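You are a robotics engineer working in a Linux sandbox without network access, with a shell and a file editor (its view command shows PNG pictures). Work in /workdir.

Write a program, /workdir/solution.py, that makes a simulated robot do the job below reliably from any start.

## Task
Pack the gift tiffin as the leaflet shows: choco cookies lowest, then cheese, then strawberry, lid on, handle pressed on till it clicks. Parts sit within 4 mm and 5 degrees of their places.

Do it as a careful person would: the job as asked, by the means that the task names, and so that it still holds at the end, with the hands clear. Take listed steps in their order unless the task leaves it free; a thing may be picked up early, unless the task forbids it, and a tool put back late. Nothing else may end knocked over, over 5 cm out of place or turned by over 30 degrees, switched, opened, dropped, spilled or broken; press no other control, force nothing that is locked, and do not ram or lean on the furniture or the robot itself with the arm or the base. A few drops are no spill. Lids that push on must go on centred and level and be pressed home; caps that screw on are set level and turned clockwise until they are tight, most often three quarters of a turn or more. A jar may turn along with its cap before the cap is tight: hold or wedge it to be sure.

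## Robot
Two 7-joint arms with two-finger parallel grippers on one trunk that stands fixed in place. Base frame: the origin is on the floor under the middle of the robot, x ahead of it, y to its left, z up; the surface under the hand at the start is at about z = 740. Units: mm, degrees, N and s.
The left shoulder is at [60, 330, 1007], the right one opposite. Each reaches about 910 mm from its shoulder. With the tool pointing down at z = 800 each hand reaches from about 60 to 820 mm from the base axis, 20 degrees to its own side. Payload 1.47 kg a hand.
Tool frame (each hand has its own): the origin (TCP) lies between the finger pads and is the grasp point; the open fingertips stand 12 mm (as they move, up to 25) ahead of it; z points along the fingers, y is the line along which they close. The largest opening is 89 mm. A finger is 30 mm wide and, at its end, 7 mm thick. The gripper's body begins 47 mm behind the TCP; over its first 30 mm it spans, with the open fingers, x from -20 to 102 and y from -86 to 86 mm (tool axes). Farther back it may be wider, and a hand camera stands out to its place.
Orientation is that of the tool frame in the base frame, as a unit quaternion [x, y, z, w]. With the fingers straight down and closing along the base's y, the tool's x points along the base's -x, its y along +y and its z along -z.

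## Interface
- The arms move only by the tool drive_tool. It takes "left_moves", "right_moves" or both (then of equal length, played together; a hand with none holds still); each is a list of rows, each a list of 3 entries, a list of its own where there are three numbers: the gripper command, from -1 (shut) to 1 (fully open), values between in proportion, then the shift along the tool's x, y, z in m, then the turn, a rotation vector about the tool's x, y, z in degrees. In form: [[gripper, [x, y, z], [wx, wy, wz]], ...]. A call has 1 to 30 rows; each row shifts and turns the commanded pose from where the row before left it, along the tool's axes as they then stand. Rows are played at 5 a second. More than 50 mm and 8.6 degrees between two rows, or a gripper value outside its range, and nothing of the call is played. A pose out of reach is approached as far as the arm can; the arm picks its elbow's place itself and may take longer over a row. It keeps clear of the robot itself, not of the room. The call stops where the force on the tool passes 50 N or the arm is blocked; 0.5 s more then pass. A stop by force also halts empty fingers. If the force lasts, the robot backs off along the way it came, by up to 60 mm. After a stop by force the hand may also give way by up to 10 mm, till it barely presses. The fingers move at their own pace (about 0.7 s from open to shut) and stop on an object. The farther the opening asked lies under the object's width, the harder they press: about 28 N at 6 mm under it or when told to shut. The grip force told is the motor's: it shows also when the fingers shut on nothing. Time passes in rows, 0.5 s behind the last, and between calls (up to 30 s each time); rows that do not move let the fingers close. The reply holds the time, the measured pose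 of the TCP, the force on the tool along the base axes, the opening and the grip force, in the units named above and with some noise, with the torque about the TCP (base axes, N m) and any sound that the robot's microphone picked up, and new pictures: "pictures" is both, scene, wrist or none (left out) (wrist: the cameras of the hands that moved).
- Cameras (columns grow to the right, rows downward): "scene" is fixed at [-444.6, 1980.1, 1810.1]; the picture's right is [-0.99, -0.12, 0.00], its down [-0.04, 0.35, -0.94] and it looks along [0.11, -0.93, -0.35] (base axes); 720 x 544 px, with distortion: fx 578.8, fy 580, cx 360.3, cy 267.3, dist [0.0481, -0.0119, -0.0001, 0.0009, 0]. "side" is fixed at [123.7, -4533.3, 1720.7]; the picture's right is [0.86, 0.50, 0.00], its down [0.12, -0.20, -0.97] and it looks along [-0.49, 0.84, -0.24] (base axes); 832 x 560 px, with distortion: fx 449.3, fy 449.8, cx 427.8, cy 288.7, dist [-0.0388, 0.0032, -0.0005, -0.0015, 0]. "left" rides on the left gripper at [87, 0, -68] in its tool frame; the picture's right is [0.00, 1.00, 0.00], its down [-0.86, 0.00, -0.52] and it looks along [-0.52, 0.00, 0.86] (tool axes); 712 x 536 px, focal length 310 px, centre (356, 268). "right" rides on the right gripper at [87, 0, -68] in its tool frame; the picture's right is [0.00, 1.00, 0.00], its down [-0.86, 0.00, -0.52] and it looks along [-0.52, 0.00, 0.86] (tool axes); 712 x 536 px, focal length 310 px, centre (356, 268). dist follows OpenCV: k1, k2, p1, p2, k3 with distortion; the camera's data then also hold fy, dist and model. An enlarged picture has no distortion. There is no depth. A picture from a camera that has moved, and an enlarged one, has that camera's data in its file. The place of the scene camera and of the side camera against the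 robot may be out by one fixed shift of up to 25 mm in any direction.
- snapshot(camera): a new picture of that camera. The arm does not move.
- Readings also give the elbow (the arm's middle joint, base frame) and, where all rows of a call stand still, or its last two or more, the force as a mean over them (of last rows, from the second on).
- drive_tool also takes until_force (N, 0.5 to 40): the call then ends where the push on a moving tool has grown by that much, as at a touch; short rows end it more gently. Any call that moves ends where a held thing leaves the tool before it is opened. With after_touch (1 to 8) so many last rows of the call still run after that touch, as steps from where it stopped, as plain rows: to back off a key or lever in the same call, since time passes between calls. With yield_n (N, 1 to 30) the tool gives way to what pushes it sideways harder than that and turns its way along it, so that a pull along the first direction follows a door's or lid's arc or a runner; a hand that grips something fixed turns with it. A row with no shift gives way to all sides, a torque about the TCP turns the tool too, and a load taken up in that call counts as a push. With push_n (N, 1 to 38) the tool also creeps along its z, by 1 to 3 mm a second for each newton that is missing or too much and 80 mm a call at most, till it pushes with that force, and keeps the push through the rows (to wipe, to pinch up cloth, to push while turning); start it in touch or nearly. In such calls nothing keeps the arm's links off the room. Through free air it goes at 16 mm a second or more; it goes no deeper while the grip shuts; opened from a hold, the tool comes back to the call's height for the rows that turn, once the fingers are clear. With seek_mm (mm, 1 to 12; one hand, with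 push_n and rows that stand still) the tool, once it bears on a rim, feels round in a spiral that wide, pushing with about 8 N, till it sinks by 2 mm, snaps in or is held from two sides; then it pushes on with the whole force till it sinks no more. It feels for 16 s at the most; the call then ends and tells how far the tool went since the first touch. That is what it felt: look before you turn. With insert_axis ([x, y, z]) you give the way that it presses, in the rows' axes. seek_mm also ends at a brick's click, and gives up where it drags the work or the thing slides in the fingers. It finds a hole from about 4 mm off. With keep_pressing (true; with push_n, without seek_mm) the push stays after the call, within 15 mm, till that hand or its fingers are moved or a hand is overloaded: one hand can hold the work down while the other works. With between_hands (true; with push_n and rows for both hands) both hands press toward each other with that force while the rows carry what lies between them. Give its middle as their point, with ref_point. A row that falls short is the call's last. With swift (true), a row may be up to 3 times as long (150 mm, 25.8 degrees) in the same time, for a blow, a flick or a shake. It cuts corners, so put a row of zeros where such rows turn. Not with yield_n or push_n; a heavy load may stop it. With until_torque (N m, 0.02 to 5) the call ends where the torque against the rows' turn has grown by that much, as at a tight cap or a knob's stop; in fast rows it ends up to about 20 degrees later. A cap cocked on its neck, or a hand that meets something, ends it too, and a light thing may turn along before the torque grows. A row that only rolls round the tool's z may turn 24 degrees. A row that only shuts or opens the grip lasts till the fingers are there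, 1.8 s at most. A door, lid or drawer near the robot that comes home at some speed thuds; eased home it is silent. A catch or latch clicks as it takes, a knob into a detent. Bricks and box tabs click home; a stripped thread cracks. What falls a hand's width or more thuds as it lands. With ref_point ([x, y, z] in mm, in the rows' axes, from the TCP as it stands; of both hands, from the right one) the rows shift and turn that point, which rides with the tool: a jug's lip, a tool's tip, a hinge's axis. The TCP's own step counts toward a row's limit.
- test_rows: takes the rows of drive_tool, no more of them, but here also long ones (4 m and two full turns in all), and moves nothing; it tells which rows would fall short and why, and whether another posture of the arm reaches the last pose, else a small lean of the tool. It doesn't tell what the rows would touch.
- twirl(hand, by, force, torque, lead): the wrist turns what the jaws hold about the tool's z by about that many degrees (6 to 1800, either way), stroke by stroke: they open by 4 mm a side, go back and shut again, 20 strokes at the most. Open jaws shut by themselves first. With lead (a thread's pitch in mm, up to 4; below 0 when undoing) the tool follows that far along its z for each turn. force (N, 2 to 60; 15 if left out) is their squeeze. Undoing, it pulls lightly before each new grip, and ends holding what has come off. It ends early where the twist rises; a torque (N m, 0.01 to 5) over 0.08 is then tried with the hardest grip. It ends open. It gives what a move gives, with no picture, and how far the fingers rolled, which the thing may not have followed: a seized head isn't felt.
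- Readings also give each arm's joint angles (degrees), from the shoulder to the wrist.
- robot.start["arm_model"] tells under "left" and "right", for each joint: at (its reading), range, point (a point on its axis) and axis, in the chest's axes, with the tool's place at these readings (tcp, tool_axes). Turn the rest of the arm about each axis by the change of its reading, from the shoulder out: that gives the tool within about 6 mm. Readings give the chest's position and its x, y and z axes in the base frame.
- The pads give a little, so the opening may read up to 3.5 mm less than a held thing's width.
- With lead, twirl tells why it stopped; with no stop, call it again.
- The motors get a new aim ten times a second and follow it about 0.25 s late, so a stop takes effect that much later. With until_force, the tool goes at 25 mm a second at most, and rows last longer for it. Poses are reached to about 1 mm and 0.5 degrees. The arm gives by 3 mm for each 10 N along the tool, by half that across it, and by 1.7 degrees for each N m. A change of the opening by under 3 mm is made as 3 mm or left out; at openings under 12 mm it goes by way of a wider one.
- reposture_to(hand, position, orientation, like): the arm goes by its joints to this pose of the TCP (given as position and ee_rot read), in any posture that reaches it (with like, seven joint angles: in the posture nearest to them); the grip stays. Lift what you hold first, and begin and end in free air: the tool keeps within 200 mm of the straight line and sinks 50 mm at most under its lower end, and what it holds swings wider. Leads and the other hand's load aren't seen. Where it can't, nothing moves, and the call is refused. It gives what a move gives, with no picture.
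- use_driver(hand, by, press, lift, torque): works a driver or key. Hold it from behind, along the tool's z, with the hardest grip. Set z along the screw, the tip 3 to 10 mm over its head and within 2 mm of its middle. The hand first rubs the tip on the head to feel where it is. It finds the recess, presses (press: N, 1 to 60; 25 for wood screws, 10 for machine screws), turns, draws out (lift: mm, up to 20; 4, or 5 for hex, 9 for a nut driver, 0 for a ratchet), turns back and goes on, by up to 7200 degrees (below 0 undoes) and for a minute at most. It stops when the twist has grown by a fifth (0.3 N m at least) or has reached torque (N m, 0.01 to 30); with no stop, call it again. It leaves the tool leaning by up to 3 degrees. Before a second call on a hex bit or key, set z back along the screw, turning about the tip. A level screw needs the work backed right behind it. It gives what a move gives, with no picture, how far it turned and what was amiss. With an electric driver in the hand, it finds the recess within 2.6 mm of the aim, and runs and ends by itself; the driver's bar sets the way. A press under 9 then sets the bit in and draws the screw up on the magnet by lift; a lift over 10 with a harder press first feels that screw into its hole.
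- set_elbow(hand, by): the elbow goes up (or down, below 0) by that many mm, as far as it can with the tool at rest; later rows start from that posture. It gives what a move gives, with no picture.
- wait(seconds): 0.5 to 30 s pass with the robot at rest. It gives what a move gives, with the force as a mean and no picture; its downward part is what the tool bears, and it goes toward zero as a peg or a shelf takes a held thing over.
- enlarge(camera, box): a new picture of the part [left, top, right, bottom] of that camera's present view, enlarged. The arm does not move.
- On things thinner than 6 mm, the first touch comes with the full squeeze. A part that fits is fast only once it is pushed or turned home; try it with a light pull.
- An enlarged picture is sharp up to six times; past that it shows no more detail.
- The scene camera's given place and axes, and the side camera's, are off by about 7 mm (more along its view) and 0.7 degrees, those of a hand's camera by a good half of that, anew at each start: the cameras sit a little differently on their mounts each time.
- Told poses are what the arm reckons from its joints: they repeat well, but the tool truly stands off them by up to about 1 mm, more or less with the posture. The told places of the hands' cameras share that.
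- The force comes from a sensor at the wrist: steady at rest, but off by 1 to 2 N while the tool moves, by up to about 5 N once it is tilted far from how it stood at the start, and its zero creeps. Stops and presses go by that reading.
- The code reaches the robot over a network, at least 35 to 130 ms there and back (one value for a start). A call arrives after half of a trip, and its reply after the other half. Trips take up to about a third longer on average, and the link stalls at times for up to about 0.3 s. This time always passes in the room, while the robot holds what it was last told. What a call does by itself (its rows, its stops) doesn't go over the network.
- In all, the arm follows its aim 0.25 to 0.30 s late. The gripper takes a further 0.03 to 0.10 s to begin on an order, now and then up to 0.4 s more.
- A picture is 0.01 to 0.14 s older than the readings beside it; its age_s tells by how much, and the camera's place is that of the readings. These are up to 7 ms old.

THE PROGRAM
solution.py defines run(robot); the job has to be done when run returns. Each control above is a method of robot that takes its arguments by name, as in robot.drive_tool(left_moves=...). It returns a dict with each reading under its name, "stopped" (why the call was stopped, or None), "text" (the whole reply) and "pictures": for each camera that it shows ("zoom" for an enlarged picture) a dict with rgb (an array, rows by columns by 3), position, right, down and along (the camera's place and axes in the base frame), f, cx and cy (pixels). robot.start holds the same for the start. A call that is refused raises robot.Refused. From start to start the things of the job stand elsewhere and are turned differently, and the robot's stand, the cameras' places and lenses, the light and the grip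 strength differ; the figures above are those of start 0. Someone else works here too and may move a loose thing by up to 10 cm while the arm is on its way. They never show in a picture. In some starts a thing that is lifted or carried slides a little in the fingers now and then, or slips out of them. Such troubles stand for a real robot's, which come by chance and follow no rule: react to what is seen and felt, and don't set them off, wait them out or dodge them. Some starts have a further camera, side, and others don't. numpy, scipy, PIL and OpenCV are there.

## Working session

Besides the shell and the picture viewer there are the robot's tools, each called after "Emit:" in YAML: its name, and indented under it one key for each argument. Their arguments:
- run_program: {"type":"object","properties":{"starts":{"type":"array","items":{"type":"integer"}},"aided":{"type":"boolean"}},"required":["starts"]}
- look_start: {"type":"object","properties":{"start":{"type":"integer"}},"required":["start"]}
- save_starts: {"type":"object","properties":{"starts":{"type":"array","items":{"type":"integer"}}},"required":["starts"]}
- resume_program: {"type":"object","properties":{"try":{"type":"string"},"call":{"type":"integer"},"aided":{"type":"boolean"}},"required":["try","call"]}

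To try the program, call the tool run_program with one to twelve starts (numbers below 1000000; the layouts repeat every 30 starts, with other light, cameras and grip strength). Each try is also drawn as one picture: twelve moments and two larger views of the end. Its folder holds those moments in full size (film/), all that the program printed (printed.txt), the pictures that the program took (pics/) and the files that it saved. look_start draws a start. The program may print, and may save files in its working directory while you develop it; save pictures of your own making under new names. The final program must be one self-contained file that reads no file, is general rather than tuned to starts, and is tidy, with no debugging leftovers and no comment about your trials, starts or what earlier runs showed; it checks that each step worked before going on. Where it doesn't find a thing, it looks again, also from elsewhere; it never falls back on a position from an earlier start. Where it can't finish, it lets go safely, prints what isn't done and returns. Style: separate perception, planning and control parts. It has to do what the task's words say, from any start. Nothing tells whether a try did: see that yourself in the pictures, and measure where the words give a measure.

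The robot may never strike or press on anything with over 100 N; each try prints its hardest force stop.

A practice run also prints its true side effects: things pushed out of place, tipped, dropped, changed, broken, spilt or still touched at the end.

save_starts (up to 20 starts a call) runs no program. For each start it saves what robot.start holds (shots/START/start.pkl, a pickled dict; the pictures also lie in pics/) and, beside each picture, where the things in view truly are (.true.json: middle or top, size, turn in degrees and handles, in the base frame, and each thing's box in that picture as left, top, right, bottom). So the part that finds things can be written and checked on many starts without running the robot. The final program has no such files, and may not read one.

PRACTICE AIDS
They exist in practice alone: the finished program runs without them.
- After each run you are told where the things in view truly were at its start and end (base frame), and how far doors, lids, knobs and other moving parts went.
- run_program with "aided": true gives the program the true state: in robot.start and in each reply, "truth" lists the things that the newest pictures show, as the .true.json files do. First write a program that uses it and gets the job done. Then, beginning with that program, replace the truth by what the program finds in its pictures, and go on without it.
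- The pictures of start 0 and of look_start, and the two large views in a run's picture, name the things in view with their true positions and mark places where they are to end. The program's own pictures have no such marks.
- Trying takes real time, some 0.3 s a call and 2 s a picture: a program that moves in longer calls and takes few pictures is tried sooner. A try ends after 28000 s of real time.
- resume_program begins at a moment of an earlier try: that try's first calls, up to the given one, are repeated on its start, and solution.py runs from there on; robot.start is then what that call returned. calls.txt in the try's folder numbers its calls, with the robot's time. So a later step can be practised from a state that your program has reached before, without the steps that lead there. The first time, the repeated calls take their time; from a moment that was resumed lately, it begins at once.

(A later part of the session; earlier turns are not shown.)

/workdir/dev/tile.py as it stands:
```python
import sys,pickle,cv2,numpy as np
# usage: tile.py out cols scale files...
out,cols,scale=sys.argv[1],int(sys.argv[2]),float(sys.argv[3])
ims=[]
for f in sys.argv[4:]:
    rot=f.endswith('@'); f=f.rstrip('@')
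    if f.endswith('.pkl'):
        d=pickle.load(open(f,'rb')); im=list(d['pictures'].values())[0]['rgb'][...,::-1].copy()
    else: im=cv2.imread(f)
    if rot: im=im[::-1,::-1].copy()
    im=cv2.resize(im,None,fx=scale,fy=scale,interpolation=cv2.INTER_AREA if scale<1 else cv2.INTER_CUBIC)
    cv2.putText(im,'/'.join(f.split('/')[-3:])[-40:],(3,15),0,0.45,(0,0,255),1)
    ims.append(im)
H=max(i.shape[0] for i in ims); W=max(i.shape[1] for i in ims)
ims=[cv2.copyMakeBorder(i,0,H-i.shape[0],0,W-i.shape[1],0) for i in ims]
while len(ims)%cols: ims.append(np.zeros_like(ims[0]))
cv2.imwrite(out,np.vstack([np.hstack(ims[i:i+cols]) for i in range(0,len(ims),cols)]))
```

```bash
    obstacles, rated = np.vstack([obstacles, ARM_BASES]), []
    for pose in poses:
        room = clearance(pose, opening, obstacles) if in_reach(hand, pose) else -np.inf
        if room >= least:
            rated.append((min(room, 25) - 4 * (wrist_roll(hand, pose) / 100) ** 2, pose))
    return max(rated, key=lambda pair: pair[0])[1] if rated else None


def choose_grasp(hand, thing, scene, for_handover=False):
    return choose(hand, grasps(thing, for_handover), grip_for(thing.shape).ready,
                  scene.obstacles(but=thing))


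def seat_of(part, carrier):
    """The pose in which a part ends on the carrier as it stands."""
    if part.shape is HANDLE:
        z = TABLE + ROD_TOP - SOCKET_DEPTH + HANDLE_LEG
    elif part.shape is TIN:
        z = carrier.level + (FRAME_PLATE if carrier.shape is FRAME else TIN_PITCH)
    else:
        z = carrier.level + (TIN_HEIGHT - LID_PLUG if part.shape is LID else TIN_FLOOR)
    return make_pose((*carrier.place[:2], z), heading(carrier.pose[:, 0]) * Z)


def seatings(part, held, carrier):
    """The poses of the hand that bring a part, held so, to its seat."""
    yaws = range(0, 360, 180 if part.shape in (TIN, HANDLE) else 3)
    return [seat_of(part, carrier) @ spin(yaw * Z) @ inverse(held) for yaw in yaws]


def choose_seating(hand, part, held, scene):
    poses = [pose for pose in seatings(part, held, scene.carrier)
             if in_reach(hand, at_height(pose, 930))]
    return choose(hand, poses, grip_for(part.shape).release, scene.obstacles(but=scene.carrier), 6)


def nearest_turned(poses, reference):
    return max(poses, key=lambda pose: np.trace(pose[:3, :3].T @ reference[:3, :3]))


def choose_laydown(hand, part, held, scene, taker):
    """The pose in which to set a part down on a free spot where the taker can grasp it."""
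    obstacles = scene.obstacles()
    spots = np.mgrid[280:601:20, -300:501:20].reshape(2, -1).T
    spans = np.array([np.linalg.norm(spots - SHOULDERS[name][:2], axis=1) for name in (hand, taker)])
    spots = spots[(spans.max(axis=0) < 630) & (spans.min(axis=0) > 270)]
    room = np.array([np.linalg.norm(obstacles[:, :2] - spot, axis=1).min() for spot in spots])
    merit = np.minimum(room, 130) - 0.02 * np.linalg.norm(spots - (400, 0), axis=1)
    resting = part.shape.resting
    if (resting @ inverse(held))[2, 2] > 0:
        resting = resting @ spin(180 * Z)
    footprint = transform(resting, part.shape.points)[:, :2]
    middle = (footprint.min(axis=0) + footprint.max(axis=0)) / 2
    for k in np.argsort(-merit)[:40]:
        if room[k] < np.linalg.norm(footprint - middle, axis=1).max() + 8:
            continue
        lying = [make_pose((*spots[k], TABLE), yaw * Z) @ shift(*-middle) @ resting
                 for yaw in range(0, 360, 20)]
        if part.shape is HANDLE:
            lying = [pose for pose in lying
                     if abs(wrist_roll(taker, grasps(Thing('', HANDLE, pose), True)[0])) < 110]
        best = choose(hand, [pose @ inverse(held) for pose in lying], grip_for(part.shape).ready,
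                      obstacles, 8)
        if best is not None:
            after = Thing(part.name, part.shape, best @ held)
            if choose_grasp(taker, after, scene, part.shape is HANDLE) is not None:
                return best
    raise Trouble(f'there is no free spot for the {part.name}')


def plan_handover(held):
    """Poses of the right hand, which holds the handle from its side, and of the taking left."""
    if held[0, 0] < 0:
        held = held @ spin(180 * Z)
    giver = inverse(held) @ shift(z=20)
    roll = np.degrees(np.arctan2(giver[1, 2], -giver[2, 2]))
    taker_roll = min(0.0, roll - 88)
    handle = make_pose(HANDOVER, -(roll + taker_roll) / 2 * X)
    along = giver[0, 3] - 39 * np.sign(giver[0, 3])
    return handle @ inverse(held), handle_grasp(handle, along, taker_roll, 11)


def travel_height(pose, load):
    """The height of the TCP at which the hand and its load pass over all that is on the table."""
    points = np.vstack([load, [(0, 0, 25)]]) @ pose[:3, :3].T
    return max(TABLE + ROD_TOP + 35 - points[:, 2].min(), 985)


def track(hand, start, goal, roll, step):
    """Poses from start to goal along which the wrist rolls on from roll without passing its end."""
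    (_, lean), (_, goal_lean) = yaw_and_lean(start), yaw_and_lean(goal)
    roll += wrap(wrist_roll(hand, start) - roll)
    goal_roll = wrist_roll(hand, goal)
    if abs(wrap(goal_roll - roll)) < 15:
        goal_roll = roll + wrap(goal_roll - roll)
    first, last = np.r_[start[:3, 3], lean, roll], np.r_[goal[:3, 3], goal_lean, goal_roll]
    for count in itertools.count(max(1, int(np.ceil(distance(start, goal) / step)))):
        poses = [hand_pose(row[:3], heading(row[:3] - SHOULDERS[hand]) + row[6], row[3:6])
                 for row in np.linspace(first, last, count + 1)]
        if all(np.linalg.norm(turn_of(inverse(a) @ b)) < 8.4 for a, b in itertools.pairwise(poses)):
            return poses[1:], goal_roll


EOF
cat > src/5_control.py <<'EOF'
# ======================================================================================
# Control
# ======================================================================================

class Rig:
    """The two arms with their grippers and cameras."""

    def __init__(self, robot):
        self.robot, self.reading = robot, robot.start
        self.aim = {hand: self.pose(hand) for hand in HANDS}
        self.asked = dict.fromkeys(HANDS, FULL_OPENING)
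        self.mounts = dict.fromkeys(HANDS, np.eye(4))
        self.clicks = 0

    def pose(self, hand):
        turn = Rotation.from_quat(self.reading[f'{hand}_ee_rot']).as_rotvec(degrees=True)
        return make_pose(self.reading[f'{hand}_position'], turn)

    def opening(self, hand):
        return self.reading[f'{hand}_grip_width']

    def lift_force(self, hand):
        return self.reading[f'{hand}_wrist_force'][2]

    def take_in(self, reply):
        self.reading = reply
        heard = ' '.join(line for line in reply['text'].splitlines() if line.startswith('heard'))
        self.clicks += heard.count('snap') + heard.count('click')

    def play(self, tracks, **options):
        """Drives the hands through poses, one for each row. Tells whether a touch ended it."""
        length = max(map(len, tracks.values()))
        for begin in range(0, length, 30):
            rows = {}
            for hand, poses in tracks.items():
                poses = (poses + poses[-1:] * length)[begin:min(begin + 30, length)]
                steps = [inverse(a) @ b for a, b in itertools.pairwise([self.aim[hand], *poses])]
                order = float(2 * self.asked[hand] / FULL_OPENING - 1)
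                rows[f'{hand}_moves'] = [[order, (step[:3, 3] / 1000).round(6).tolist(),
                                          turn_of(step).round(4).tolist()] for step in steps]
                self.aim[hand] = poses[-1]
            self.take_in(self.robot.drive_tool(**rows, **options))
            stopped = self.reading['stopped']
            errors = {hand: inverse(self.aim[hand]) @ self.pose(hand) for hand in tracks}
            short = any(np.linalg.norm(error[:3, 3]) > 12 or np.linalg.norm(turn_of(error)) > 5
                        for error in errors.values())
            for hand, error in errors.items():
                share = 1.0 if stopped or short else 0.0 if options else 0.3
                self.aim[hand] = self.aim[hand] @ make_pose(share * error[:3, 3], share * turn_of(error))
            if stopped and 'as much as was asked' in stopped:
                return True
            if stopped or short:
                raise Trouble(stopped or 'an arm fell short of its goal')
        return False

    def glide(self, routes, step=40.0, **options):
        """Moves hands through their lists of waypoints and lets them come to rest."""
        tracks = {}
        for hand, waypoints in routes.items():
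            roll = self.reading[f'{hand}_joint angles'][6] * (1 if hand == 'left' else -1)
            tracks[hand] = []
            for start, goal in itertools.pairwise([self.aim[hand], *waypoints]):
                poses, roll = track(hand, start, goal, roll, step)
                tracks[hand] += poses
            tracks[hand] += tracks[hand][-1:] * 2
        return self.play(tracks, **options)

    def feel(self, hand, *waypoints, force=5.0, step=5.0):
        """Moves a hand slowly and stops at a touch; tells whether there was one."""
        return self.glide({hand: waypoints}, step, until_force=force)

    def grip(self, hand, opening):
        self.asked[hand] = opening
        self.play({hand: [self.aim[hand]] * 2})

    def press(self, hand, force, until_click=False):
        """Pushes straight down from a touch, bit by bit, till the force is reached."""
        clicks = self.clicks
        for _ in range(16):
            missing = force - self.lift_force(hand)
            if missing < 1.5 or (until_click and self.clicks > clicks):
                return
            goal = shift(z=-np.clip(0.28 * missing, 0.6, 1.5 if until_click else 3)) @ self.aim[hand]
            self.play({hand: [goal] * 3}, until_force=20)

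    def raise_elbow(self, hand):
        """Brings the elbow back up where it has swung out to a side."""
        arm = transform(self.pose(hand), -WRIST_BEHIND * Z) - SHOULDERS[hand]
        elbow = self.reading[f'{hand}_elbow'] - SHOULDERS[hand]
        if abs(elbow @ unit(np.cross(arm, Z))) > 150:
            self.take_in(self.robot.set_elbow(hand=hand, by=60))

    def wait(self, seconds):
        self.take_in(self.robot.wait(seconds=seconds))

    def look(self, hand, at=None):
        """A view from a hand's camera: the whole picture, or enlarged around some points."""
        if at is None:
            picture = self.robot.snapshot(camera=hand)['pictures'][hand]
        else:
            whole = self.robot.start['pictures'][hand]
            size = np.array(whole['rgb'].shape[1::-1])
            local = transform(inverse(self.pose(hand) @ CAMERA_IN_TOOL @ self.mounts[hand]), at)
            pixels = size / 2 + whole['f'] * local[:, :2] / local[:, 2:]
            half = size / 2 * np.clip(1.5 * (np.ptp(pixels, axis=0) / size).max(), 0.3, 0.9)
            middle = np.clip(pixels.mean(axis=0), half, size - half)
            box = np.r_[middle - half, middle + half].astype(int).tolist()
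            picture = self.robot.enlarge(camera=hand, box=box)['pictures']['zoom']
        return View(picture, hand, self.opening(hand), self.mounts[hand])


EOF
cat > src/6_job.py <<'EOF'
# ======================================================================================
# The job
# ======================================================================================

ATTEMPTS = 6


class Packer:
    def __init__(self, robot):
        self.rig, self.scene = Rig(robot), Scene()
        self.hand = self.part = self.held = None    # who holds what, and its pose in the tool

    # ---- Getting about and looking ----------------------------------------------------

    def load(self, hand):
        if hand != self.hand:
            return np.zeros((0, 3))
        return transform(self.held, self.part.shape.points)

    def route(self, hand, goal):
        """Waypoints to a goal: up, over everything on the table, and down."""
        start = self.rig.aim[hand]
        height = max(travel_height(pose, self.load(hand)) for pose in (start, goal))
        between = track(hand, start, goal, wrist_roll(hand, start), 30)[0]
        if any(clearance(at_height(pose, height - 45), FULL_OPENING, self.scene.leaflet) < 30
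               for pose in between[1:-1]):
            height += 70
        return [drawn_in(hand, at_height(pose, max(height, pose[2, 3]))) for pose in (start, goal)] + [goal]

    def travel(self, hand, goal):
        """Takes a hand to a pose in free air, after the other hand has made way."""
        idle = other_hand(hand)
        if distance(self.rig.aim[idle], PARKED[idle]) > 20:
            self.rig.glide({idle: self.route(idle, PARKED[idle])})
        self.rig.glide({hand: self.route(hand, goal)}, 30 if hand == self.hand else 45)
        self.rig.raise_elbow(hand)

    def hover(self, hand, pose):
        return drawn_in(hand, at_height(pose, travel_height(pose, self.load(hand))))

    def look(self, hand, at=None):
        view = self.rig.look(hand, at)
        if hand == self.hand:
            view.hide(transform(view.tool, self.load(hand)))
        return view

    def survey(self):
        """Calibrates the hand cameras and finds all things."""
        rig, scene, pictures = self.rig, self.scene, []
        rig.glide({hand: [at_height(pose, max(1080, pose[2, 3]))] for hand, pose in rig.aim.items()})
        for poses in SURVEY:
            rig.glide({hand: [pose] for hand, pose in poses.items()})
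            pictures += [(rig.robot.snapshot(camera=hand)['pictures'][hand], hand) for hand in HANDS]
        rig.mounts, spots = calibrate([View(*shot, FULL_OPENING, np.eye(4)) for shot in pictures])
        views = [View(picture, hand, FULL_OPENING, rig.mounts[hand]) for picture, hand in pictures]
        scene.leaflet = find_leaflet(spots)
        missing = [thing for thing in scene.on_table if not scene.locate(thing, views, anywhere=True)]
        for thing in missing:
            if thing is not scene.rest:
                self.hunt(thing)

    def hunt(self, thing, hand=None):
        """Looks for a thing from above its last place, then from all over the table."""
        stations = [(hand, thing.place)] if hand else []
        for hand, place in stations + LOOKOUTS:
            self.travel(hand, lookout(hand, place))
            view = self.look(hand)
            self.scene.refresh(view)
            if self.scene.locate(thing, [view], anywhere=True):
                return
        raise Trouble(f'the {thing.name} could not be found')

    # ---- Taking a part ----------------------------------------------------------------

    def holds(self, hand, shape):
        least, most = grip_for(shape).width
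        return least < self.rig.opening(hand) < most

    def check_load(self):
        """Measures how the part sits in the fingers, and gives the view of what lies beyond it."""
        if not self.holds(self.hand, self.part.shape):
            raise Trouble(f'the {self.part.name} left the fingers')
        view = self.rig.look(self.hand)
        fit = measure_held(self.part.shape, view, self.held)
        if fit.main < 0.35:
            raise Trouble(f'the {self.part.name} did not show in the fingers')
        self.held = fit.pose
        view.hide(transform(view.tool, self.load(self.hand)))
        return view

    def pick(self, hand, part, for_handover=False):
        """Takes a part off the table. False if it has been moved, so that plans must change."""
        rig, scene, grip = self.rig, self.scene, grip_for(part.shape)
        grasp = choose_grasp(hand, part, scene, for_handover)
        rig.asked[hand] = FULL_OPENING
        self.travel(hand, self.hover(hand, grasp))
        views, before = [self.look(hand)], part.pose
        scene.refresh(views[0])
        if not scene.follow(part, views):
            self.hunt(part, hand)
            return False
        planned, grasp = grasp, choose_grasp(hand, part, scene, for_handover)
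        if grasp is None or distance(part.pose, before) > 15:
            return False
        if distance(grasp, planned) > 15 or np.linalg.norm(turn_of(inverse(grasp) @ planned)) > 5:
            self.travel(hand, self.hover(hand, grasp))
        relation, before = inverse(part.pose) @ grasp, part.pose
        rig.asked[hand] = grip.ready
        if rig.feel(hand, grasp @ shift(z=-75), grasp @ shift(z=-45), step=10):
            raise Trouble(f'something was in the way of the {part.name}')
        if not scene.follow(part, [self.look(hand)]) or distance(part.pose @ relation, grasp) > 6:
            rig.glide({hand: [grasp @ shift(z=-75)]})
            return False
        grasp = part.pose @ relation
        if rig.feel(hand, grasp @ shift(z=-35), grasp, force=4, step=3):
            raise Trouble(f'the fingers did not get down around the {part.name}')
        rig.grip(hand, grip.hold)
        if not self.holds(hand, part.shape):
            raise Trouble(f'the fingers missed the {part.name}')
        self.hand, self.part, self.held = hand, part, inverse(relation)
        scene.on_table.remove(part)
        rig.glide({hand: [shift(z=70) @ grasp]}, 12)
        self.check_load()
        return True

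    def let_go(self, opening):
        """Opens the fingers and draws them up off the part."""
        hand, self.hand = self.hand, None
        self.part.pose = self.rig.pose(hand) @ self.held
        self.rig.grip(hand, opening)
        if self.rig.feel(hand, self.rig.aim[hand] @ shift(z=-40), force=6):
            raise Trouble(f'the fingers caught on leaving the {self.part.name}')

    def lay_down(self, taker):
        """Sets the held part on a free spot of the table."""
        hand, rig = self.hand, self.rig
        for _ in range(3):
            pose = choose_laydown(hand, self.part, self.held, self.scene, taker)
            if distance(self.hover(hand, pose), rig.aim[hand]) < 10:
                break
            self.travel(hand, self.hover(hand, pose))
            self.scene.refresh(self.check_load())
        self.travel(hand, self.hover(hand, pose))
        if rig.feel(hand, shift(z=70) @ pose, shift(z=8) @ pose, step=10):
            raise Trouble(f'the spot for the {self.part.name} was not free')
        rig.feel(hand, shift(z=-3) @ pose, force=2.5, step=1)
        self.scene.on_table.append(self.part)
        self.let_go(grip_for(self.part.shape).ready)

    def hand_over(self):
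        """Passes the handle from the right hand to the left, which then holds it upright."""
        rig, grip = self.rig, grip_for(HANDLE)
        rig.asked['left'] = 38
        self.travel('right', plan_handover(self.held)[0])
        standoff = plan_handover(self.held)[1] @ shift(z=-70)
        rig.glide({'left': [shift(y=120) @ standoff, standoff]})
        self.check_load()
        giver, taker = plan_handover(self.held)
        rig.glide({'right': [giver], 'left': [taker @ shift(z=-50)]})
        if rig.feel('left', taker, step=4):
            raise Trouble('the left hand did not get around the handle')
        rig.grip('left', grip.hold)
        if not self.holds('left', HANDLE):
            raise Trouble('the left hand missed the handle')
        self.hand, self.held = 'left', inverse(rig.pose('left')) @ rig.pose('right') @ self.held
        rig.grip('right', grip.release)
        rig.glide({'right': [giver @ shift(z=-90)]}, 15)
        rig.glide({'right': [shift(y=-120) @ rig.aim['right'], PARKED['right']]})
        rig.glide({'left': [hand_pose(HANDOVER + (0, 80, 20), 0)]}, 20)
        self.check_load()

    def fetch(self, part):
        """Gets a part into a hand that can bring it to its seat."""
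        scene, is_handle = self.scene, part.shape is HANDLE
        for _ in range(8):
            for hand in ['right'] if is_handle else HANDS:
                grasp = choose_grasp(hand, part, scene, is_handle)
                if grasp is not None and (is_handle or choose_seating(
                        hand, part, inverse(grasp) @ part.pose, scene) is not None):
                    if self.pick(hand, part, is_handle):
                        return
                    break
            else:
                taker = 'right' if is_handle else 'left'
                helpers = [hand for hand in (taker, other_hand(taker))
                           if choose_grasp(hand, part, scene) is not None]
                if not helpers:
                    raise Trouble(f'no hand can get at the {part.name}')
                if self.pick(helpers[0], part):
                    self.lay_down(taker)
        raise Trouble(f'the {part.name} could not be taken')

    # ---- Seating a part ---------------------------------------------------------------

    def line_up(self):
        """Brings the held part right above its seat, and gives the hand's pose at the seat."""
        hand, part, rig, scene = self.hand, self.part, self.rig, self.scene
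        carrier = scene.carrier
        for _ in range(5):
            pose = choose_seating(hand, part, self.held, scene)
            if pose is None:
                self.lay_down('left')
                raise Trouble(f'the {part.name} had to be taken anew')
            self.travel(hand, viewpoint(hand, pose, carrier, travel_height(pose, self.load(hand))))
            before = carrier.pose
            top = transform(carrier.pose, carrier.shape.main[:, PLACE] * (1.4, 1.4, 1))
            if not scene.follow(carrier, [self.look(hand, top)]):
                self.hunt(carrier, hand)
                continue
            if distance(before, carrier.pose) > 10:
                continue
            pose = nearest_turned(seatings(part, self.held, carrier), pose)
            above = at_height(pose, TABLE + ROD_TOP + 15 - (self.load(hand) @ pose[2, :3]).min())
            rig.glide({hand: [self.hover(hand, pose), above]}, 15)
            fit = fit_shape(carrier.shape, [self.check_load()], carrier.pose)
            if fit.in_sight < 0.15 or (fit.main > 0.4 and distance(fit.pose, carrier.pose) < 3):
                return nearest_turned(seatings(part, self.held, carrier), pose)
        raise Trouble('the carrier could not be lined up with')

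    def lower(self, pose, stages, slack):
        """Goes down to a seat in stages of (height above it, step); it must be met within slack."""
        hand, rig = self.hand, self.rig
        rig.glide({hand: [at_height(pose, rig.aim[hand][2, 3] - 3)]}, 5)
        for height, step in stages:
            if rig.feel(hand, shift(z=height) @ pose, force=4, step=step):
                break
        gap = rig.pose(hand)[2, 3] - pose[2, 3]
        if gap > slack:
            raise Trouble(f'the {self.part.name} stopped {gap:.0f} mm above the seat')

    def seat(self):
        hand, part, rig, carrier = self.hand, self.part, self.rig, self.scene.carrier
        pose = self.line_up()
        home = seat_of(part, carrier)
        if part.shape is TIN:
            tips = TABLE + ROD_TOP - home[2, 3] - EAR_TOP
            self.lower(pose, [(tips + 14, 5), (tips - 2, 1.5), (8, 5), (-6, 1)], 3)
            carrier.shape, carrier.pose, carrier.level = TIN, home, home[2, 3]
        elif part.shape is LID:
            self.lower(pose, [(12, 5), (-4, 1)], LID_PLUG + 2)
            rig.press(hand, 36)
            rig.glide({hand: [rig.pose(hand)]}, 3)
            carrier.shape = LIDDED_TIN
        elif part.shape is HANDLE:
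            clicks = rig.clicks
            self.lower(pose, [(SOCKET_DEPTH + 4, 3), (-4, 1)], 7)
            rig.press(hand, 18, until_click=True)
            rig.glide({hand: [rig.pose(hand)]}, 3)
        else:
            self.lower(pose, [(8, 5), (-4, 0.8)], 3)
        self.let_go(grip_for(part.shape).release)
        if part.shape is HANDLE and rig.clicks == clicks:
            top = hand_pose(home[:3, 3] + (GRIP_RADIUS + fingertip(0)) * Z, yaw_and_lean(pose)[0])
            rig.grip(hand, 0)
            rig.feel(hand, shift(z=8) @ top, shift(z=-3) @ top, step=1)
            rig.press(hand, 42, until_click=True)
            rig.glide({hand: [shift(z=30) @ top]}, 5)
        rig.glide({hand: [at_height(rig.aim[hand], max(rig.aim[hand][2, 3], 950))]}, 20)

    def install(self, part):
        self.fetch(part)
        if part.shape is HANDLE:
            self.hand_over()
        self.seat()

    def pack(self):
        scene = self.scene
        self.survey()
        for part in [*itertools.chain(*zip(scene.tins, scene.cookies)), scene.lid, scene.handle]:
            self.install(part)
        self.rig.glide({hand: [at_height(self.rig.aim[hand], 1080), PARKED[hand]] for hand in HANDS})


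def run(robot):
    Packer(robot).pack()
EOF
cat > rec.py <<'EOF'


# ---- practice recorder (development builds only) ----
import pickle as _pickle, time as _time, traceback as _tb
_run = run
class _Rec:
    def __init__(s, r):
        s.r, s.start, s.Refused = r, r.start, r.Refused
        s.f = open('rec.pkl', 'wb'); _pickle.dump(('start', {}, r.start), s.f)
    def __getattr__(s, name):
        def call(**kw):
            try: rep = getattr(s.r, name)(**kw)
            except s.Refused as e:
                _pickle.dump((name, kw, 'REFUSED ' + str(e)), s.f); s.f.flush(); raise
            _pickle.dump((name, kw, rep), s.f); s.f.flush()
            return rep
        return call
def run(robot):
    t = _time.process_time()
    try: _run(_Rec(robot))
    except Exception: print(_tb.format_exc()[-700:])
    print('cpu', round(_time.process_time() - t))
EOF
cat > build.sh <<'EOF'
#!/bin/bash
cd /workdir/dev; cat src/[0-9]_*.py "$@" > /workdir/solution.py; python -c "import sys; sys.path.insert(0,'/workdir'); import solution"; wc -l /workdir/solution.py
EOF
chmod +x build.sh; ./build.sh rec.py
cat > replay.py <<'EOF'
"""replay.py RUN START [-v] [-d]: runs the try's own program on its recorded replies, with logging."""
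from common import *
import sys,os
run_,s_=sys.argv[1],sys.argv[2]; V='-v' in sys.argv
d=glob.glob(f'/workdir/runs/{int(run_):03d}_start{s_}')[0]
def load(d):
    f=open(d+'/rec.pkl','rb'); out=[]
    while True:
        try: out.append(_p.load(f))
        except Exception: return out
import pickle as _p
REC=load(d)
src=open(d+'/solution.py').read().split('# ---- practice recorder')[0]
exec(compile(src,'solution','exec'))
class Fake:
    class Refused(Exception): pass
    def __init__(s): s.start=REC[0][2]; s.n=0; s.truth=None
    def __getattr__(s,name):
        def call(**kw):
            s.n+=1
            if s.n>=len(REC): print('END OF RECORD'); sys.exit()
            n,k,rep=REC[s.n]
            assert n==name,(s.n,n,name)
            if isinstance(rep,str): print(s.n,name,rep); raise s.Refused(rep)
            if rep.get('truth'): s.truth=rep['truth']
            if 'time' in rep and 'left_position' in rep:
                heard=[l for l in rep['text'].splitlines() if l.startswith('heard')]
                if V or heard or rep['stopped'] or name!='drive_tool':
                    for h in HANDS:
                        if h+'_moves' in k or k.get('hand')==h:
                            e=inverse(P.rig.aim[h])@make_pose(rep[h+'_position'],Rotation.from_quat(rep[h+'_ee_rot']).as_rotvec(degrees=True))
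                            print('  #%d t%.0f %s %s n%d'%(s.n,rep['time'],name[:5],h[0],len(k.get(h+'_moves',[]))),np.array(rep[h+'_position']),'e',(rep[h+'_position']-P.rig.aim[h][:3,3]).round(1),'%.1f'%np.linalg.norm(turn_of(e)),'F',np.array(rep[h+'_wrist_force']),'w',rep[h+'_grip_width'],rep[h+'_gripper_force'],*(['q',np.round(rep[h+'_joint angles']).astype(int),'el',round(rep[h+'_elbow'][2])] if '-q' in sys.argv else []),(rep['stopped'] or '')[:60].replace('the force on the tool changed by as much as','TOUCH'),*heard)
            return rep
        return call
R=Fake(); P=Packer(R)
NAMES={FRAME:'frame',TIN:'enamel tin',LIDDED_TIN:'enamel tin',LID:'lid',HANDLE:'carrying',REST:'rest',**{v:k for k,v in COOKIES.items()}}
def terr(S,pose):
    ts=[t for t in R.truth or [] if NAMES.get(S,'?') in t['name']]
    if not ts: return ''
    c=transform(pose,np.array([0,0,{HANDLE:-24.5,FRAME:80.5,TIN:22.5,LIDDED_TIN:22.5,LID:16.5}.get(S,14)]))
    t=min(ts,key=lambda t:np.linalg.norm(c-t['centre']))
    dy=(heading(pose[:3,0])-t['yaw']+90)%180-90 if S in(TIN,LIDDED_TIN,FRAME,HANDLE,REST) else 0
    return 'ERR %s yaw %.1f tilt %.1f/%d'%((c-t['centre']).round(1),dy,tilt_of(pose),t['tilt'])
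def draw(view,shape,pose,name):
    if '-d' not in sys.argv: return
    im=view.rgb.copy(); im[view.open==0]=im[view.open==0]//2+np.array([0,60,60],np.uint8)
    p,a,o,t,seen,g=trace_edges(view,placed(pose,shape.outline),1.2)
    for u,tt,ss in zip(view.project(p),t,seen):
        if ss: cv2.circle(im,tuple((u*16).astype(int)),18,(255,0,0) if tt>0.5 else (0,0,255),-1,cv2.LINE_AA,4)
    cv2.putText(im,f'{R.n} {name}',(8,24),0,0.8,(255,0,0),2)
    cv2.imwrite(f'/workdir/dev/out/{R.n:03d}_{name}.png',im[...,::-1])
os.system('rm -rf /workdir/dev/out; mkdir -p /workdir/dev/out') if '-d' in sys.argv else 0
fs=lambda f:'%.2f %.2f vis %.2f hue %.2f'%(f.main,f.details,f.in_sight,f.hue_error)
_fit=fit_shape
def fit_shape(shape,views,guess,*a,**k):
    f=_fit(shape,views,guess,*a,**k); who=sys._getframe(1).f_code.co_name
    if who not in('best_fit','<genexpr>','find_shape','refresh') and '-s' not in sys.argv:
        print('  #%d fit %s %s'%(R.n,who,NAMES.get(shape)),fs(f),'moved',(f.pose-guess)[:3,3].round(1),terr(shape,f.pose)); draw(views[0],shape,f.pose,who)
    return f
_mh=measure_held
def measure_held(shape,view,expected,*a,**k):
    f=_mh(shape,view,expected,*a,**k); dl=shift(z=-14)@f.pose@inverse(expected)@shift(z=14)
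    if '-s' not in sys.argv or np.abs(dl[:3,3]).max()>2 or np.abs(turn_of(dl)).max()>2 or f.score<1.2:
        print('  #%d held %s'%(R.n,NAMES[shape]),fs(f),'slid',dl[:3,3].round(1),turn_of(dl).round(1),terr(shape,view.tool@f.pose))
    draw(view,shape,view.tool@f.pose,'held')
    return f
_loc=Scene.locate
def locate(self,thing,views,*a,**k):
    b=thing.pose; r=_loc(self,thing,views,*a,**k)
    if b is not None or not r or V: print('  #%d locate %s'%(R.n,thing.name),r,sys._getframe(1).f_code.co_name,*([thing.place.round(1),'moved %.0f'%distance(b,thing.pose) if b is not None else '',terr(thing.shape,thing.pose)] if r else []))
    if r and b is not None: draw(views[0],thing.shape,thing.pose,'locate')
    return r
Scene.locate=locate
def wrapm(n):
    f=getattr(Packer,n)
    def g(self,*a,**k):
        print('#%d %s'%(R.n,n),*[x.name if isinstance(x,Thing) else x for x in a if isinstance(x,(str,Thing,bool))])
        return f(self,*a,**k)
    setattr(Packer,n,g)
for n in('pick','hunt','lay_down','hand_over','seat','recover'):
    if hasattr(Packer,n): wrapm(n)
_ti=Trouble.__init__
def ti(self,*a): print('  #%d TROUBLE'%R.n,*a); _ti(self,*a)
Trouble.__init__=ti
P.pack()
EOF
```

```text
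1234 /workdir/solution.py
```

Emit:
run_program:
  starts: [33,31]
  aided: true

```text
start 33: the program ran to its end; ended at 413 s after 195 calls; force stops 0; side effects: tiffin strawberry broken; tiffin lid is still touched; picture: runs/009_start33/film.png
truly, at the start (base frame, mm): tiffin carrier frame middle [463.0, 148.0, 820.0], turned -90.0 degrees; enamel tin middle [301.0, 222.0, 762.0], turned 104.0 degrees; choco cookie stack middle [290.0, 17.0, 754.0], turned -56.0 degrees; enamel tin middle [327.0, 412.0, 762.0], turned -4.0 degrees; cheese cookie stack middle [362.0, -146.0, 754.0], turned -114.0 degrees; enamel tin middle [512.0, 503.0, 762.0], turned 46.0 degrees; strawberry cookie stack middle [236.0, -117.0, 754.0], turned -38.0 degrees; enamel lid middle [503.0, -29.0, 756.0], turned 40.0 degrees; carrying handle middle [575.0, -215.0, 748.0], turned -112.0 degrees; handle rest middle [470.0, -200.0, 752.0], turned -90.0 degrees; tiffin leaflet middle [726.0, 121.0, 873.0], turned -82.0 degrees
truly, at the end (base frame, mm): tiffin carrier frame middle [464.0, 145.0, 820.0], turned -90.0 degrees; enamel tin middle [449.0, -8.0, 762.0], turned 67.0 degrees; choco cookie stack middle [464.0, 141.0, 766.0], turned -79.0 degrees; enamel tin middle [464.0, 145.0, 767.0], turned -91.0 degrees; cheese cookie stack middle [462.0, 146.0, 808.0], turned -118.0 degrees; enamel tin middle [463.0, 145.0, 809.0], turned -91.0 degrees; strawberry cookie stack middle [-8802.0, 3497.0, -59986.0], turned -23.0 degrees; enamel lid middle [595.0, 330.0, 1025.0], turned 82.0 degrees; carrying handle middle [575.0, -215.0, 748.0], turned -112.0 degrees; tiffin leaflet middle [726.0, 121.0, 873.0], turned -82.0 degrees
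Traceback (most recent call last):
  File "solution.py", line 1232, in run
    try: _run(_Rec(robot))
         ~~~~^^^^^^^^^^^^^
  File "solution.py", line 1212, in run
    Packer(robot).pack()
    ~~~~~~~~~~~~~~~~~~^^
  File "solution.py", line 1207, in pack
    self.install(part)
    ~~~~~~~~~~~~^^^^^^
  File "solution.py", line 1201, in install
    self.seat()
    ~~~~~~~~~^^
  File "solution.py", line 1170, in seat
    pose = self.line_up()
  File "solution.py", line 1155, in line_up
    raise Trouble('the carrier could not be lined up with')
<run_path>.Trouble: the carrier could not be lined up with

cpu 31

start 31: the program ran to its end; ended at 122 s after 53 calls; force stops 0; side effects: tiffin choco is still touched; picture: runs/009_start31/film.png
truly, at the start (base frame, mm): tiffin carrier frame middle [436.0, 354.0, 820.0], turned 24.0 degrees; enamel tin middle [288.0, 139.0, 762.0], turned 45.0 degrees; choco cookie stack middle [545.0, 97.0, 754.0], turned 30.0 degrees; enamel tin middle [430.0, 544.0, 762.0], turned -64.0 degrees; cheese cookie stack middle [390.0, -72.0, 754.0], turned 65.0 degrees; enamel tin middle [247.0, 486.0, 762.0], turned -146.0 degrees; strawberry cookie stack middle [580.0, -80.0, 754.0], turned -25.0 degrees; enamel lid middle [441.0, 82.0, 756.0], turned 87.0 degrees; carrying handle middle [255.0, -120.0, 748.0], turned 40.0 degrees; handle rest middle [470.0, -100.0, 752.0], turned -90.0 degrees; tiffin leaflet middle [731.0, 280.0, 873.0], turned -86.0 degrees
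truly, at the end (base frame, mm): tiffin carrier frame middle [436.0, 354.0, 821.0], turned 24.0 degrees; enamel tin middle [435.0, 354.0, 767.0], turned 24.0 degrees; choco cookie stack middle [437.0, 353.0, 766.0], turned 106.0 degrees; enamel tin middle [430.0, 544.0, 762.0], turned -64.0 degrees; cheese cookie stack middle [390.0, -72.0, 754.0], turned 65.0 degrees; enamel tin middle [247.0, 486.0, 762.0], turned -146.0 degrees; strawberry cookie stack middle [580.0, -80.0, 754.0], turned -25.0 degrees; enamel lid middle [441.0, 82.0, 756.0], turned 87.0 degrees; carrying handle middle [255.0, -120.0, 748.0], turned 40.0 degrees; tiffin leaflet middle [731.0, 280.0, 873.0], turned -86.0 degrees
Traceback (most recent call last):
  File "solution.py", line 1232, in run
    try: _run(_Rec(robot))
         ~~~~^^^^^^^^^^^^^
  File "solution.py", line 1212, in run
    Packer(robot).pack()
    ~~~~~~~~~~~~~~~~~~^^
  File "solution.py", line 1207, in pack
    self.install(part)
    ~~~~~~~~~~~~^^^^^^
  File "solution.py", line 1201, in install
    self.seat()
    ~~~~~~~~~^^
  File "solution.py", line 1187, in seat
    self.lower(pose, [(8, 5), (-4, 0.8)], 3)
    ~~~~~~~~~~^^^^^^^^^^^^^^^^^^^^^^^^^^^^^^
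  File "solution.py", line 1166, in lower
    raise Trouble(f'the {self.part.name} stopped {gap:.0f} mm above the seat')
<run_path>.Trouble: the choco cookies stopped 6 mm above the seat

cpu 18
```

```bash
cd /workdir/dev; python replay.py 9 33 | cut -c1-190
```

```text
#16 pick left tin False
  #19 fit follow enamel tin 0.95 0.80 vis 1.00 hue 0.09 moved [-0.1 -0.3 -0.2] ERR [0.5 0.  0.2] yaw 0.3 tilt 0.0/0
  #21 fit follow enamel tin 0.96 0.90 vis 0.88 hue 0.06 moved [-0.4  0.2 -0.3] ERR [ 0.1  0.3 -0.1] yaw 0.3 tilt 0.0/0
  #25 held enamel tin 0.82 0.95 vis 0.60 hue 0.05 slid [-0.9 -1.3 -0.6] [-0.3 -0.7  0.5] ERR [-0.5  0.1 -0.3] yaw -0.3 tilt 0.2/0
#25 seat
  #27 fit follow frame 0.87 0.90 vis 1.00 hue 0.09 moved [ 0.4 -0.5 -0.2] ERR [ 0.6 -0.   0.3] yaw 0.1 tilt 0.1/0
  #29 held enamel tin 0.91 0.92 vis 0.61 hue 0.07 slid [ 0.2  0.1 -0.1] [-0.1 -0.  -0.1] ERR [-0.2  0.7 -0.5] yaw 0.3 tilt 0.5/0
  #29 fit line_up frame 0.73 0.89 vis 0.70 hue 0.10 moved [-0.8 -0.3  0. ] ERR [-0.2 -0.3  0.3] yaw 0.2 tilt 0.1/0
  #34 t76 drive l n16 [420.9 147.1 786.7] e [ 1.5 -0.2  6.8] 0.4 F [-0.2  0.   0.8] w 5.2 26.7 stopped in row 10 (left hand): the force on the tool changed
#37 pick left choco cookies False
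  #39 fit follow choco 0.81 0.79 vis 0.68 hue 0.12 moved [ 0.3 -0.1 -0. ] ERR [ 0.3 -0.6 -0.1] yaw 0.0 tilt 0.0/0
  #41 fit follow choco 0.67 0.87 vis 0.63 hue 0.12 moved [ 0.1  0.  -0.1] ERR [ 0.4 -0.6 -0.2] yaw 0.0 tilt 0.0/0
  #45 held choco 0.66 0.88 vis 0.38 hue 0.15 slid [ 0.5 -0.1  0.6] [-3.5  1.3  0.3] ERR [ 0.8 -1.1  0.2] yaw 0.0 tilt 3.9/1
#45 seat
  #47 fit follow enamel tin 0.94 0.81 vis 1.00 hue 0.08 moved [ 1.3 -0.3 -0.1] ERR [-0.3 -0.3 -0.6] yaw 0.2 tilt 0.0/0
  #49 held choco 0.97 0.86 vis 0.40 hue 0.16 slid [-1.3 -0.1  2.1] [ 2.6 -1.5 -1. ] ERR [ 0.1  0.3 -2.6] yaw 0.0 tilt 2.9/3
  #49 fit line_up enamel tin 0.85 0.76 vis 1.00 hue 0.07 moved [ 0.1 -0.4 -0.1] ERR [-0.1 -0.8 -0.7] yaw 0.6 tilt 0.0/0
  #53 t120 drive l n17 [464.5 145.6 786.3] e [-0.1 -1.2  4.1] 0.3 F [ 0.1 -0.3  0.6] w 53.6 11.2 stopped in row 15 (left hand): the force on the tool changed
#56 pick left tin False
  #58 fit follow enamel tin 0.94 0.77 vis 1.00 hue 0.07 moved [-0.3  0.5 -0. ] ERR [-0.6  0.6  0.2] yaw 0.1 tilt 0.0/0
  #60 fit follow enamel tin 0.95 0.86 vis 0.87 hue 0.06 moved [ 0.1 -0.4 -0.2] ERR [-0.5  0.2 -0. ] yaw 0.4 tilt 0.0/0
  #64 held enamel tin 0.87 0.90 vis 0.62 hue 0.07 slid [-0.3  0.6  0.8] [ 0.3 -0.6 -0.2] ERR [-0.8 -0.7 -0.6] yaw -0.3 tilt 0.7/0
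#64 seat
  #66 fit follow enamel tin 0.94 0.83 vis 1.00 hue 0.09 moved [-0.1 -1.9 -0.3] ERR [-0.4 -0.2 -0.8] yaw 0.6 tilt 0.0/0
  #68 held enamel tin 0.81 0.94 vis 0.61 hue 0.08 slid [ 0.1 -0.  -0.1] [0. 0. 0.] ERR [ 0.2  0.4 -0.7] yaw -0.2 tilt 0.0/0
  #68 fit line_up enamel tin 0.79 0.76 vis 0.59 hue 0.11 moved [-0.1  0.2 -0. ] ERR [-0.5 -0.  -0.9] yaw 0.5 tilt 0.0/0
  #73 t168 drive l n16 [507.3 145.  829.9] e [-0.7 -0.5  3.6] 0.4 F [-0.2 -0.1  0.4] w 5.2 26.8 stopped in row 12 (left hand): the force on the tool changed
#76 pick left cheese cookies False
  #78 fit follow cheese 0.91 0.83 vis 0.67 hue 0.07 moved [ 0.5  0.1 -0. ] ERR [ 1.  -0.4 -0. ] yaw 0.0 tilt 0.0/0
  #80 fit follow cheese 0.83 0.90 vis 0.63 hue 0.09 moved [-0.1 -0.2 -0.1] ERR [ 0.9 -0.6 -0.1] yaw 0.0 tilt 0.0/0
  #84 held cheese 0.92 0.93 vis 0.38 hue 0.18 slid [ 0.2 -0.4  1. ] [0.3 1.5 1.8] ERR [ 1.5 -0.6 -1. ] yaw 0.0 tilt 1.4/0
#84 seat
  #86 fit follow enamel tin 0.71 0.74 vis 1.00 hue 0.08 moved [ 0.2 -0.8 -0.5] ERR [0.9 0.  2. ] yaw 0.1 tilt 0.0/0
  #88 held cheese 0.92 0.94 vis 0.38 hue 0.19 slid [-0.2 -0.   0.3] [ 0.2 -0.4  0.1] ERR [ 1.  -0.2 -0.6] yaw 0.0 tilt 0.8/1
  #88 fit line_up enamel tin 0.67 0.70 vis 0.76 hue 0.09 moved [ 0.1  0.3 -0.1] ERR [1.  0.3 1.9] yaw 0.6 tilt 0.0/0
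  #91 t211 drive l n17 [464.1 143.9 828.1] e [-0.6 -0.7  2.3] 1.5 F [0.  0.2 0.5] w 53.6 10.5 stopped in row 16 (left hand): the force on the tool changed
#94 pick left tin False
  #96 fit follow enamel tin 0.75 0.81 vis 1.00 hue 0.07 moved [-0.7 -0.6 -0.1] ERR [-0.4  0.3  0.4] yaw -0.1 tilt 0.0/0
  #98 fit follow enamel tin 0.95 0.94 vis 0.87 hue 0.06 moved [-0.1  0.2 -0.3] ERR [-0.5  0.5  0.1] yaw 0.0 tilt 0.0/0
  #102 held enamel tin 0.92 0.93 vis 0.60 hue 0.06 slid [-0.3 -1.5 -0.3] [-0.1 -0.6 -0.1] ERR [-0.1  0.5 -0.4] yaw 0.1 tilt 0.9/0
#102 seat
  #104 fit follow enamel tin 0.75 0.79 vis 1.00 hue 0.08 moved [-0.9 -0.4 -0.6] ERR [ 0.  -0.4  1.4] yaw -0.5 tilt 0.0/0
  #106 held enamel tin 0.92 0.91 vis 0.61 hue 0.07 slid [ 0.2  0.2 -0.5] [-0.3  0.1  0.1] ERR [ 0.   0.9 -0.7] yaw 0.4 tilt 0.0/1
  #106 fit line_up enamel tin 0.71 0.82 vis 0.46 hue 0.06 moved [-0.2  0.1  0. ] ERR [-0.2 -0.3  1.4] yaw -0.2 tilt 0.0/0
#114 pick left strawberry cookies False
  #116 fit follow strawberry 0.97 0.91 vis 0.67 hue 0.11 moved [ 0.4 -0.2 -0. ] ERR [ 0.2 -0.7 -0. ] yaw 0.0 tilt 0.0/0
  #118 fit follow strawberry 0.85 0.92 vis 0.62 hue 0.11 moved [-0.2  0.1 -0.1] ERR [-0.  -0.6 -0.2] yaw 0.0 tilt 0.0/0
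  #122 held strawberry 0.96 0.91 vis 0.38 hue 0.10 slid [-2.3 -0.3  4. ] [-2.8 -2.7  2.9] ERR [-0.6  1.3 -2.4] yaw 0.0 tilt 3.9/0
#122 seat
  #124 fit follow enamel tin 0.44 0.66 vis 1.00 hue 0.08 moved [ 0.8  0.2 -0.1] ERR [0.8 0.9 5.4] yaw 0.3 tilt 0.0/0
  #124 locate carrier True follow [464.8 144.9 833.9] moved 1 ERR [0.8 0.9 5.4] yaw 0.4 tilt 0.0/0
  #126 held strawberry 0.94 0.90 vis 0.38 hue 0.11 slid [-0.   0.2  0.1] [1.7 1.6 1.1] ERR [-0.2  0.3 -3.5] yaw 0.0 tilt 2.8/5
  #126 fit line_up enamel tin 0.54 0.82 vis 0.64 hue 0.08 moved [-0.6 -1.7 -0. ] ERR [ 0.2 -0.8  5.4] yaw 2.0 tilt 0.0/0
#132 pick left lid False
  #133 t303 drive l n8 [502.1 -29.1 985.2] e [-0.6 -0.1  0.2] 0.3 F [ 0.1 -0.2  0.2] w 88.7 0.2  heard: crash, thud
  #134 fit follow lid 0.84 0.83 vis 1.00 hue 0.11 moved [-0.3  0.9 -0. ] ERR [ 0.4 -0.1 -0.5] yaw 0.0 tilt 0.0/0
  #136 fit follow lid 0.76 0.85 vis 0.93 hue 0.09 moved [-0.1  0.  -0.2] ERR [ 0.3 -0.1 -0.6] yaw 0.0 tilt 0.0/0
  #140 held lid 0.98 0.98 vis 0.78 hue 0.09 slid [ 0.7 -0.1  1.5] [ 0.9 -0.7  0.8] ERR [-0.2 -0.1 -1.7] yaw 0.0 tilt 1.4/2
#140 seat
  #142 fit follow enamel tin 0.26 0.36 vis 1.00 hue 0.06 moved [-3.5 -2.4  0. ] ERR [-1.7 -2.5 47.4] yaw 1.0 tilt 0.0/0
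  #142 locate carrier False follow
#142 hunt carrier left
  #144 locate carrier False hunt
  #146 locate carrier True hunt [451.3 162.6 834. ] moved 22 ERR [-11.7  17.6  47.5] yaw 7.6 tilt 0.0/0
  #147 TROUBLE an arm fell short of its goalTraceback (most recent call last):
  File "/workdir/dev/replay.py", line 85, in <module>
    P.pack()
    ~~~~~~^^
  File "solution", line 1207, in pack
  File "solution", line 1201, in install
  File "/workdir/dev/replay.py", line 78, in g
    return f(self,*a,**k)
  File "solution", line 1170, in seat
  File "solution", line 1141, in line_up
  File "solution", line 972, in travel
  File "solution", line 892, in glide
  File "solution", line 879, in play
Trouble: an arm fell short of its goal
```

View /workdir/runs/009_start33/film.png

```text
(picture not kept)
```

```bash
cd /workdir/dev; sed -i "s/(rep\['stopped'\] or '')\[:60\].replace('the force on the tool changed by as much as','TOUCH')/('TOUCH' if 'as was asked' in (rep['stopped'] or '') else (rep['stopped'] or '')[:110])/" replay.py; python replay.py 9 33 -v -d 2>&1| grep -E "^ *#(4[3-4]|5[0-6]|89|9[0-4]|10[7-9]|11[0-3]|12[7-9]|13[0-3]) " | cut -c1-150;  python tile.py a.png 3 0.8 out/{045_held,049_held,122_held,126_held,029_held,140_held}.png; python replay.py 9 31 -v 2>&1| grep -E "^ *#(4[3-9]|5[0-6]) " | cut -c1-170
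```

```text
  #43 t98 drive l n2 [289.7  16.5 774. ] e [-0.7  0.1  0.6] 0.2 F [-0.4 -0.5  0. ] w 53.6 11.3 
  #44 t100 drive l n8 [289.7  16.7 843.8] e [-0.7  0.3  0.4] 0.3 F [ 0.  -0.2 -0.1] w 53.6 10.6 
  #50 t108 drive l n3 [465.5 147.3 947.3] e [0.9 0.5 0.2] 0.2 F [-0.1 -0.3 -0.2] w 53.6 11.0 
  #51 t115 drive l n30 [464.  146.2 799.2] e [-0.6 -0.6  0.1] 0.2 F [ 0.3 -0.2 -0.4] w 53.6 10.8 
  #52 t116 drive l n3 [464.4 145.8 795. ] e [-0.2 -1.   0.8] 0.3 F [0.2 0.1 0. ] w 53.6 10.4 
  #53 t120 drive l n17 [464.5 145.6 786.3] e [-0.1 -1.2  4.1] 0.3 F [ 0.1 -0.3  0.6] w 53.6 11.2 TOUCH
  #54 t121 drive l n2 [464.4 145.6 786.2] e [-0.1  0.  -0.1] 0.0 F [ 0.2 -0.1  0.3] w 56.0 0.1 
  #55 t124 drive l n10 [464.  146.  826.3] e [0.  0.5 0. ] 0.2 F [ 0.   0.1 -1.4] w 56.0 0.0 
  #56 t126 drive l n9 [463.4 145.7 950.2] e [-0.6  0.2  0.2] 0.2 F [0. 0. 0.] w 56.9 0.0 
#56 pick left tin False
  #89 t202 drive l n3 [465.2 144.4 947.5] e [ 0.5 -0.2 -0.1] 1.5 F [ 0.   0.2 -0.3] w 53.6 10.4 
  #90 t208 drive l n24 [463.8 143.9 837.3] e [-0.9 -0.7 -0.5] 1.5 F [-0.1  0.2 -0.1] w 53.6 10.9 
  #91 t211 drive l n17 [464.1 143.9 828.1] e [-0.6 -0.7  2.3] 1.5 F [0.  0.2 0.5] w 53.6 10.5 TOUCH
  #92 t212 drive l n2 [464.1 143.9 828. ] e [-0.   0.  -0.1] 0.0 F [0.  0.4 0. ] w 56.9 0.2 
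  #93 t215 drive l n10 [465.1 143.3 867.7] e [ 0.1 -0.1 -0.4] 0.0 F [0.  0.1 0. ] w 56.9 0.1 
  #94 t217 drive l n7 [464.6 143.8 950. ] e [-0.4  0.4  0. ] 0.0 F [ 0.3 -0.1  0.2] w 56.9 0.1 
#94 pick left tin False
  #107 t242 drive l n3 [419.5 145.1 955.8] e [-0.4  0.1  0.3] 0.2 F [ 0.2 -0.2 -0.8] w 5.2 26.9 
  #108 t245 drive l n10 [419.6 145.  917.1] e [-0.3 -0.   0.2] 0.2 F [ 0.2  0.1 -0.5] w 5.2 26.4 
  #109 t248 drive l n13 [420.1 144.8 900.8] e [ 0.2 -0.2 -0.1] 0.2 F [ 0.6  1.9 -0.4] w 5.2 27.0 
  #110 t250 drive l n6 [420.1 144.7 884.7] e [ 0.2 -0.3  0.8] 0.3 F [ 0.1  0.3 -0.8] w 5.2 26.8 
  #111 t254 drive l n16 [420.4 144.9 871. ] e [ 0.5 -0.1  1.1] 0.1 F [-0.3  0.4  0.2] w 5.2 26.6 
  #112 t255 drive l n2 [420.4 144.8 869.9] e [ 0.5 -0.2  0. ] 0.1 F [ 0.  -0.1  0.3] w 16.0 0.0 
  #113 t258 drive l n10 [419.9 144.6 910. ] e [ 0.1 -0.7  0.1] 0.1 F [0.1 0.3 0.3] w 16.0 0.1 
  #127 t288 drive l n3 [465.  142.7 950.4] e [ 0.1 -0.3 -0.2] 1.5 F [-0.1 -0.3 -0.1] w 52.7 7.7 
  #128 t291 drive l n15 [464.4 143.1 885.3] e [-0.5  0.1 -0.4] 1.9 F [ 0.2  0.2 -0.2] w 52.7 8.1 
  #129 t295 drive l n17 [464.8 142.9 873.8] e [-0.1 -0.1  0.1] 1.9 F [ 0.   0.2 -0.4] w 52.7 9.1 
  #130 t296 drive l n2 [464.9 142.9 873.8] e [ 0.  -0.1  0.1] 1.8 F [ 0.2 -0.2  0.1] w 56.3 0.1 
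  #131 t299 drive l n10 [463.9 143.5 913.7] e [-0.  -0.1 -0. ] 1.3 F [-0.1 -0.1 -1.4] w 56.3 0.1 
  #132 t301 drive l n4 [464.  144.  949.8] e [ 0.1  0.4 -0.2] 1.3 F [-0.1  0.1 -1.4] w 56.3 0.0 
#132 pick left lid False
  #133 t303 drive l n8 [502.1 -29.1 985.2] e [-0.6 -0.1  0.2] 0.3 F [ 0.1 -0.2  0.2] w 88.7 0.2  heard: crash, thud
  #43 t102 drive l n2 [545.8  96.5 774.2] e [ 0.7 -0.7  0.7] 0.3 F [-0.2  0.1  0.1] w 53.6 8.5 
  #44 t104 drive l n8 [546.2  97.  843.6] e [ 1.1 -0.2  0.1] 0.1 F [ 0.  -0.2 -0.5] w 53.6 8.4 
  #45 held choco 0.95 0.97 vis 0.38 hue 0.10 slid [-0.3 -1.   0.1] [-0.   1.8 -1.4] ERR [ 1.1 -0.   0.6] yaw 0.0 tilt 1.7/0
#45 seat
  #46 t108 drive l n18 [400.1 315.2 985. ] e [-0.1 -0.5  0. ] 0.3 F [-0.2 -0.2 -0.4] w 53.6 8.3 
  #47 fit follow enamel tin 0.95 0.80 vis 1.00 hue 0.04 moved [-1.   0.5  0.1] ERR [-0.9  0.8 -0.4] yaw -0.1 tilt 0.0/0
  #48 t111 drive l n9 [435.1 354.3 949.2] e [-0.2 -0.3 -0.5] 0.3 F [-0.2  0.  -0.4] w 53.6 8.2 
  #49 held choco 0.96 0.96 vis 0.40 hue 0.11 slid [-1.  -0.1  0.9] [-0.7 -0.7  1.4] ERR [-0.8  0.5 -0.2] yaw 0.0 tilt 1.1/2
  #49 fit line_up enamel tin 0.92 0.74 vis 1.00 hue 0.04 moved [-0.  -0.7  0. ] ERR [-1.   0.  -0.4] yaw -0.1 tilt 0.0/0
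  #50 t112 drive l n3 [436.3 355.  946.6] e [ 0.2 -0.   0.1] 0.2 F [-0.1 -0.2 -0.4] w 53.6 8.1 
  #51 t119 drive l n30 [437.4 354.3 796.4] e [ 1.3 -0.7 -1.1] 0.2 F [ 0.1 -0.1 -0.3] w 51.1 3.2 
  #52 t120 drive l n3 [437.2 354.3 791.3] e [ 1.1 -0.7 -1.3] 0.2 F [-0.1 -0.3  0. ] w 51.1 2.9 
  #53 t122 drive l n17 [437.5 354.4 790.8] e [ 1.4 -0.6 10.2] 0.2 F [-0.2 -0.1  0.3] w 51.1 3.1 TOUCH
  #53 TROUBLE the choco cookies stopped 6 mm above the seat
```

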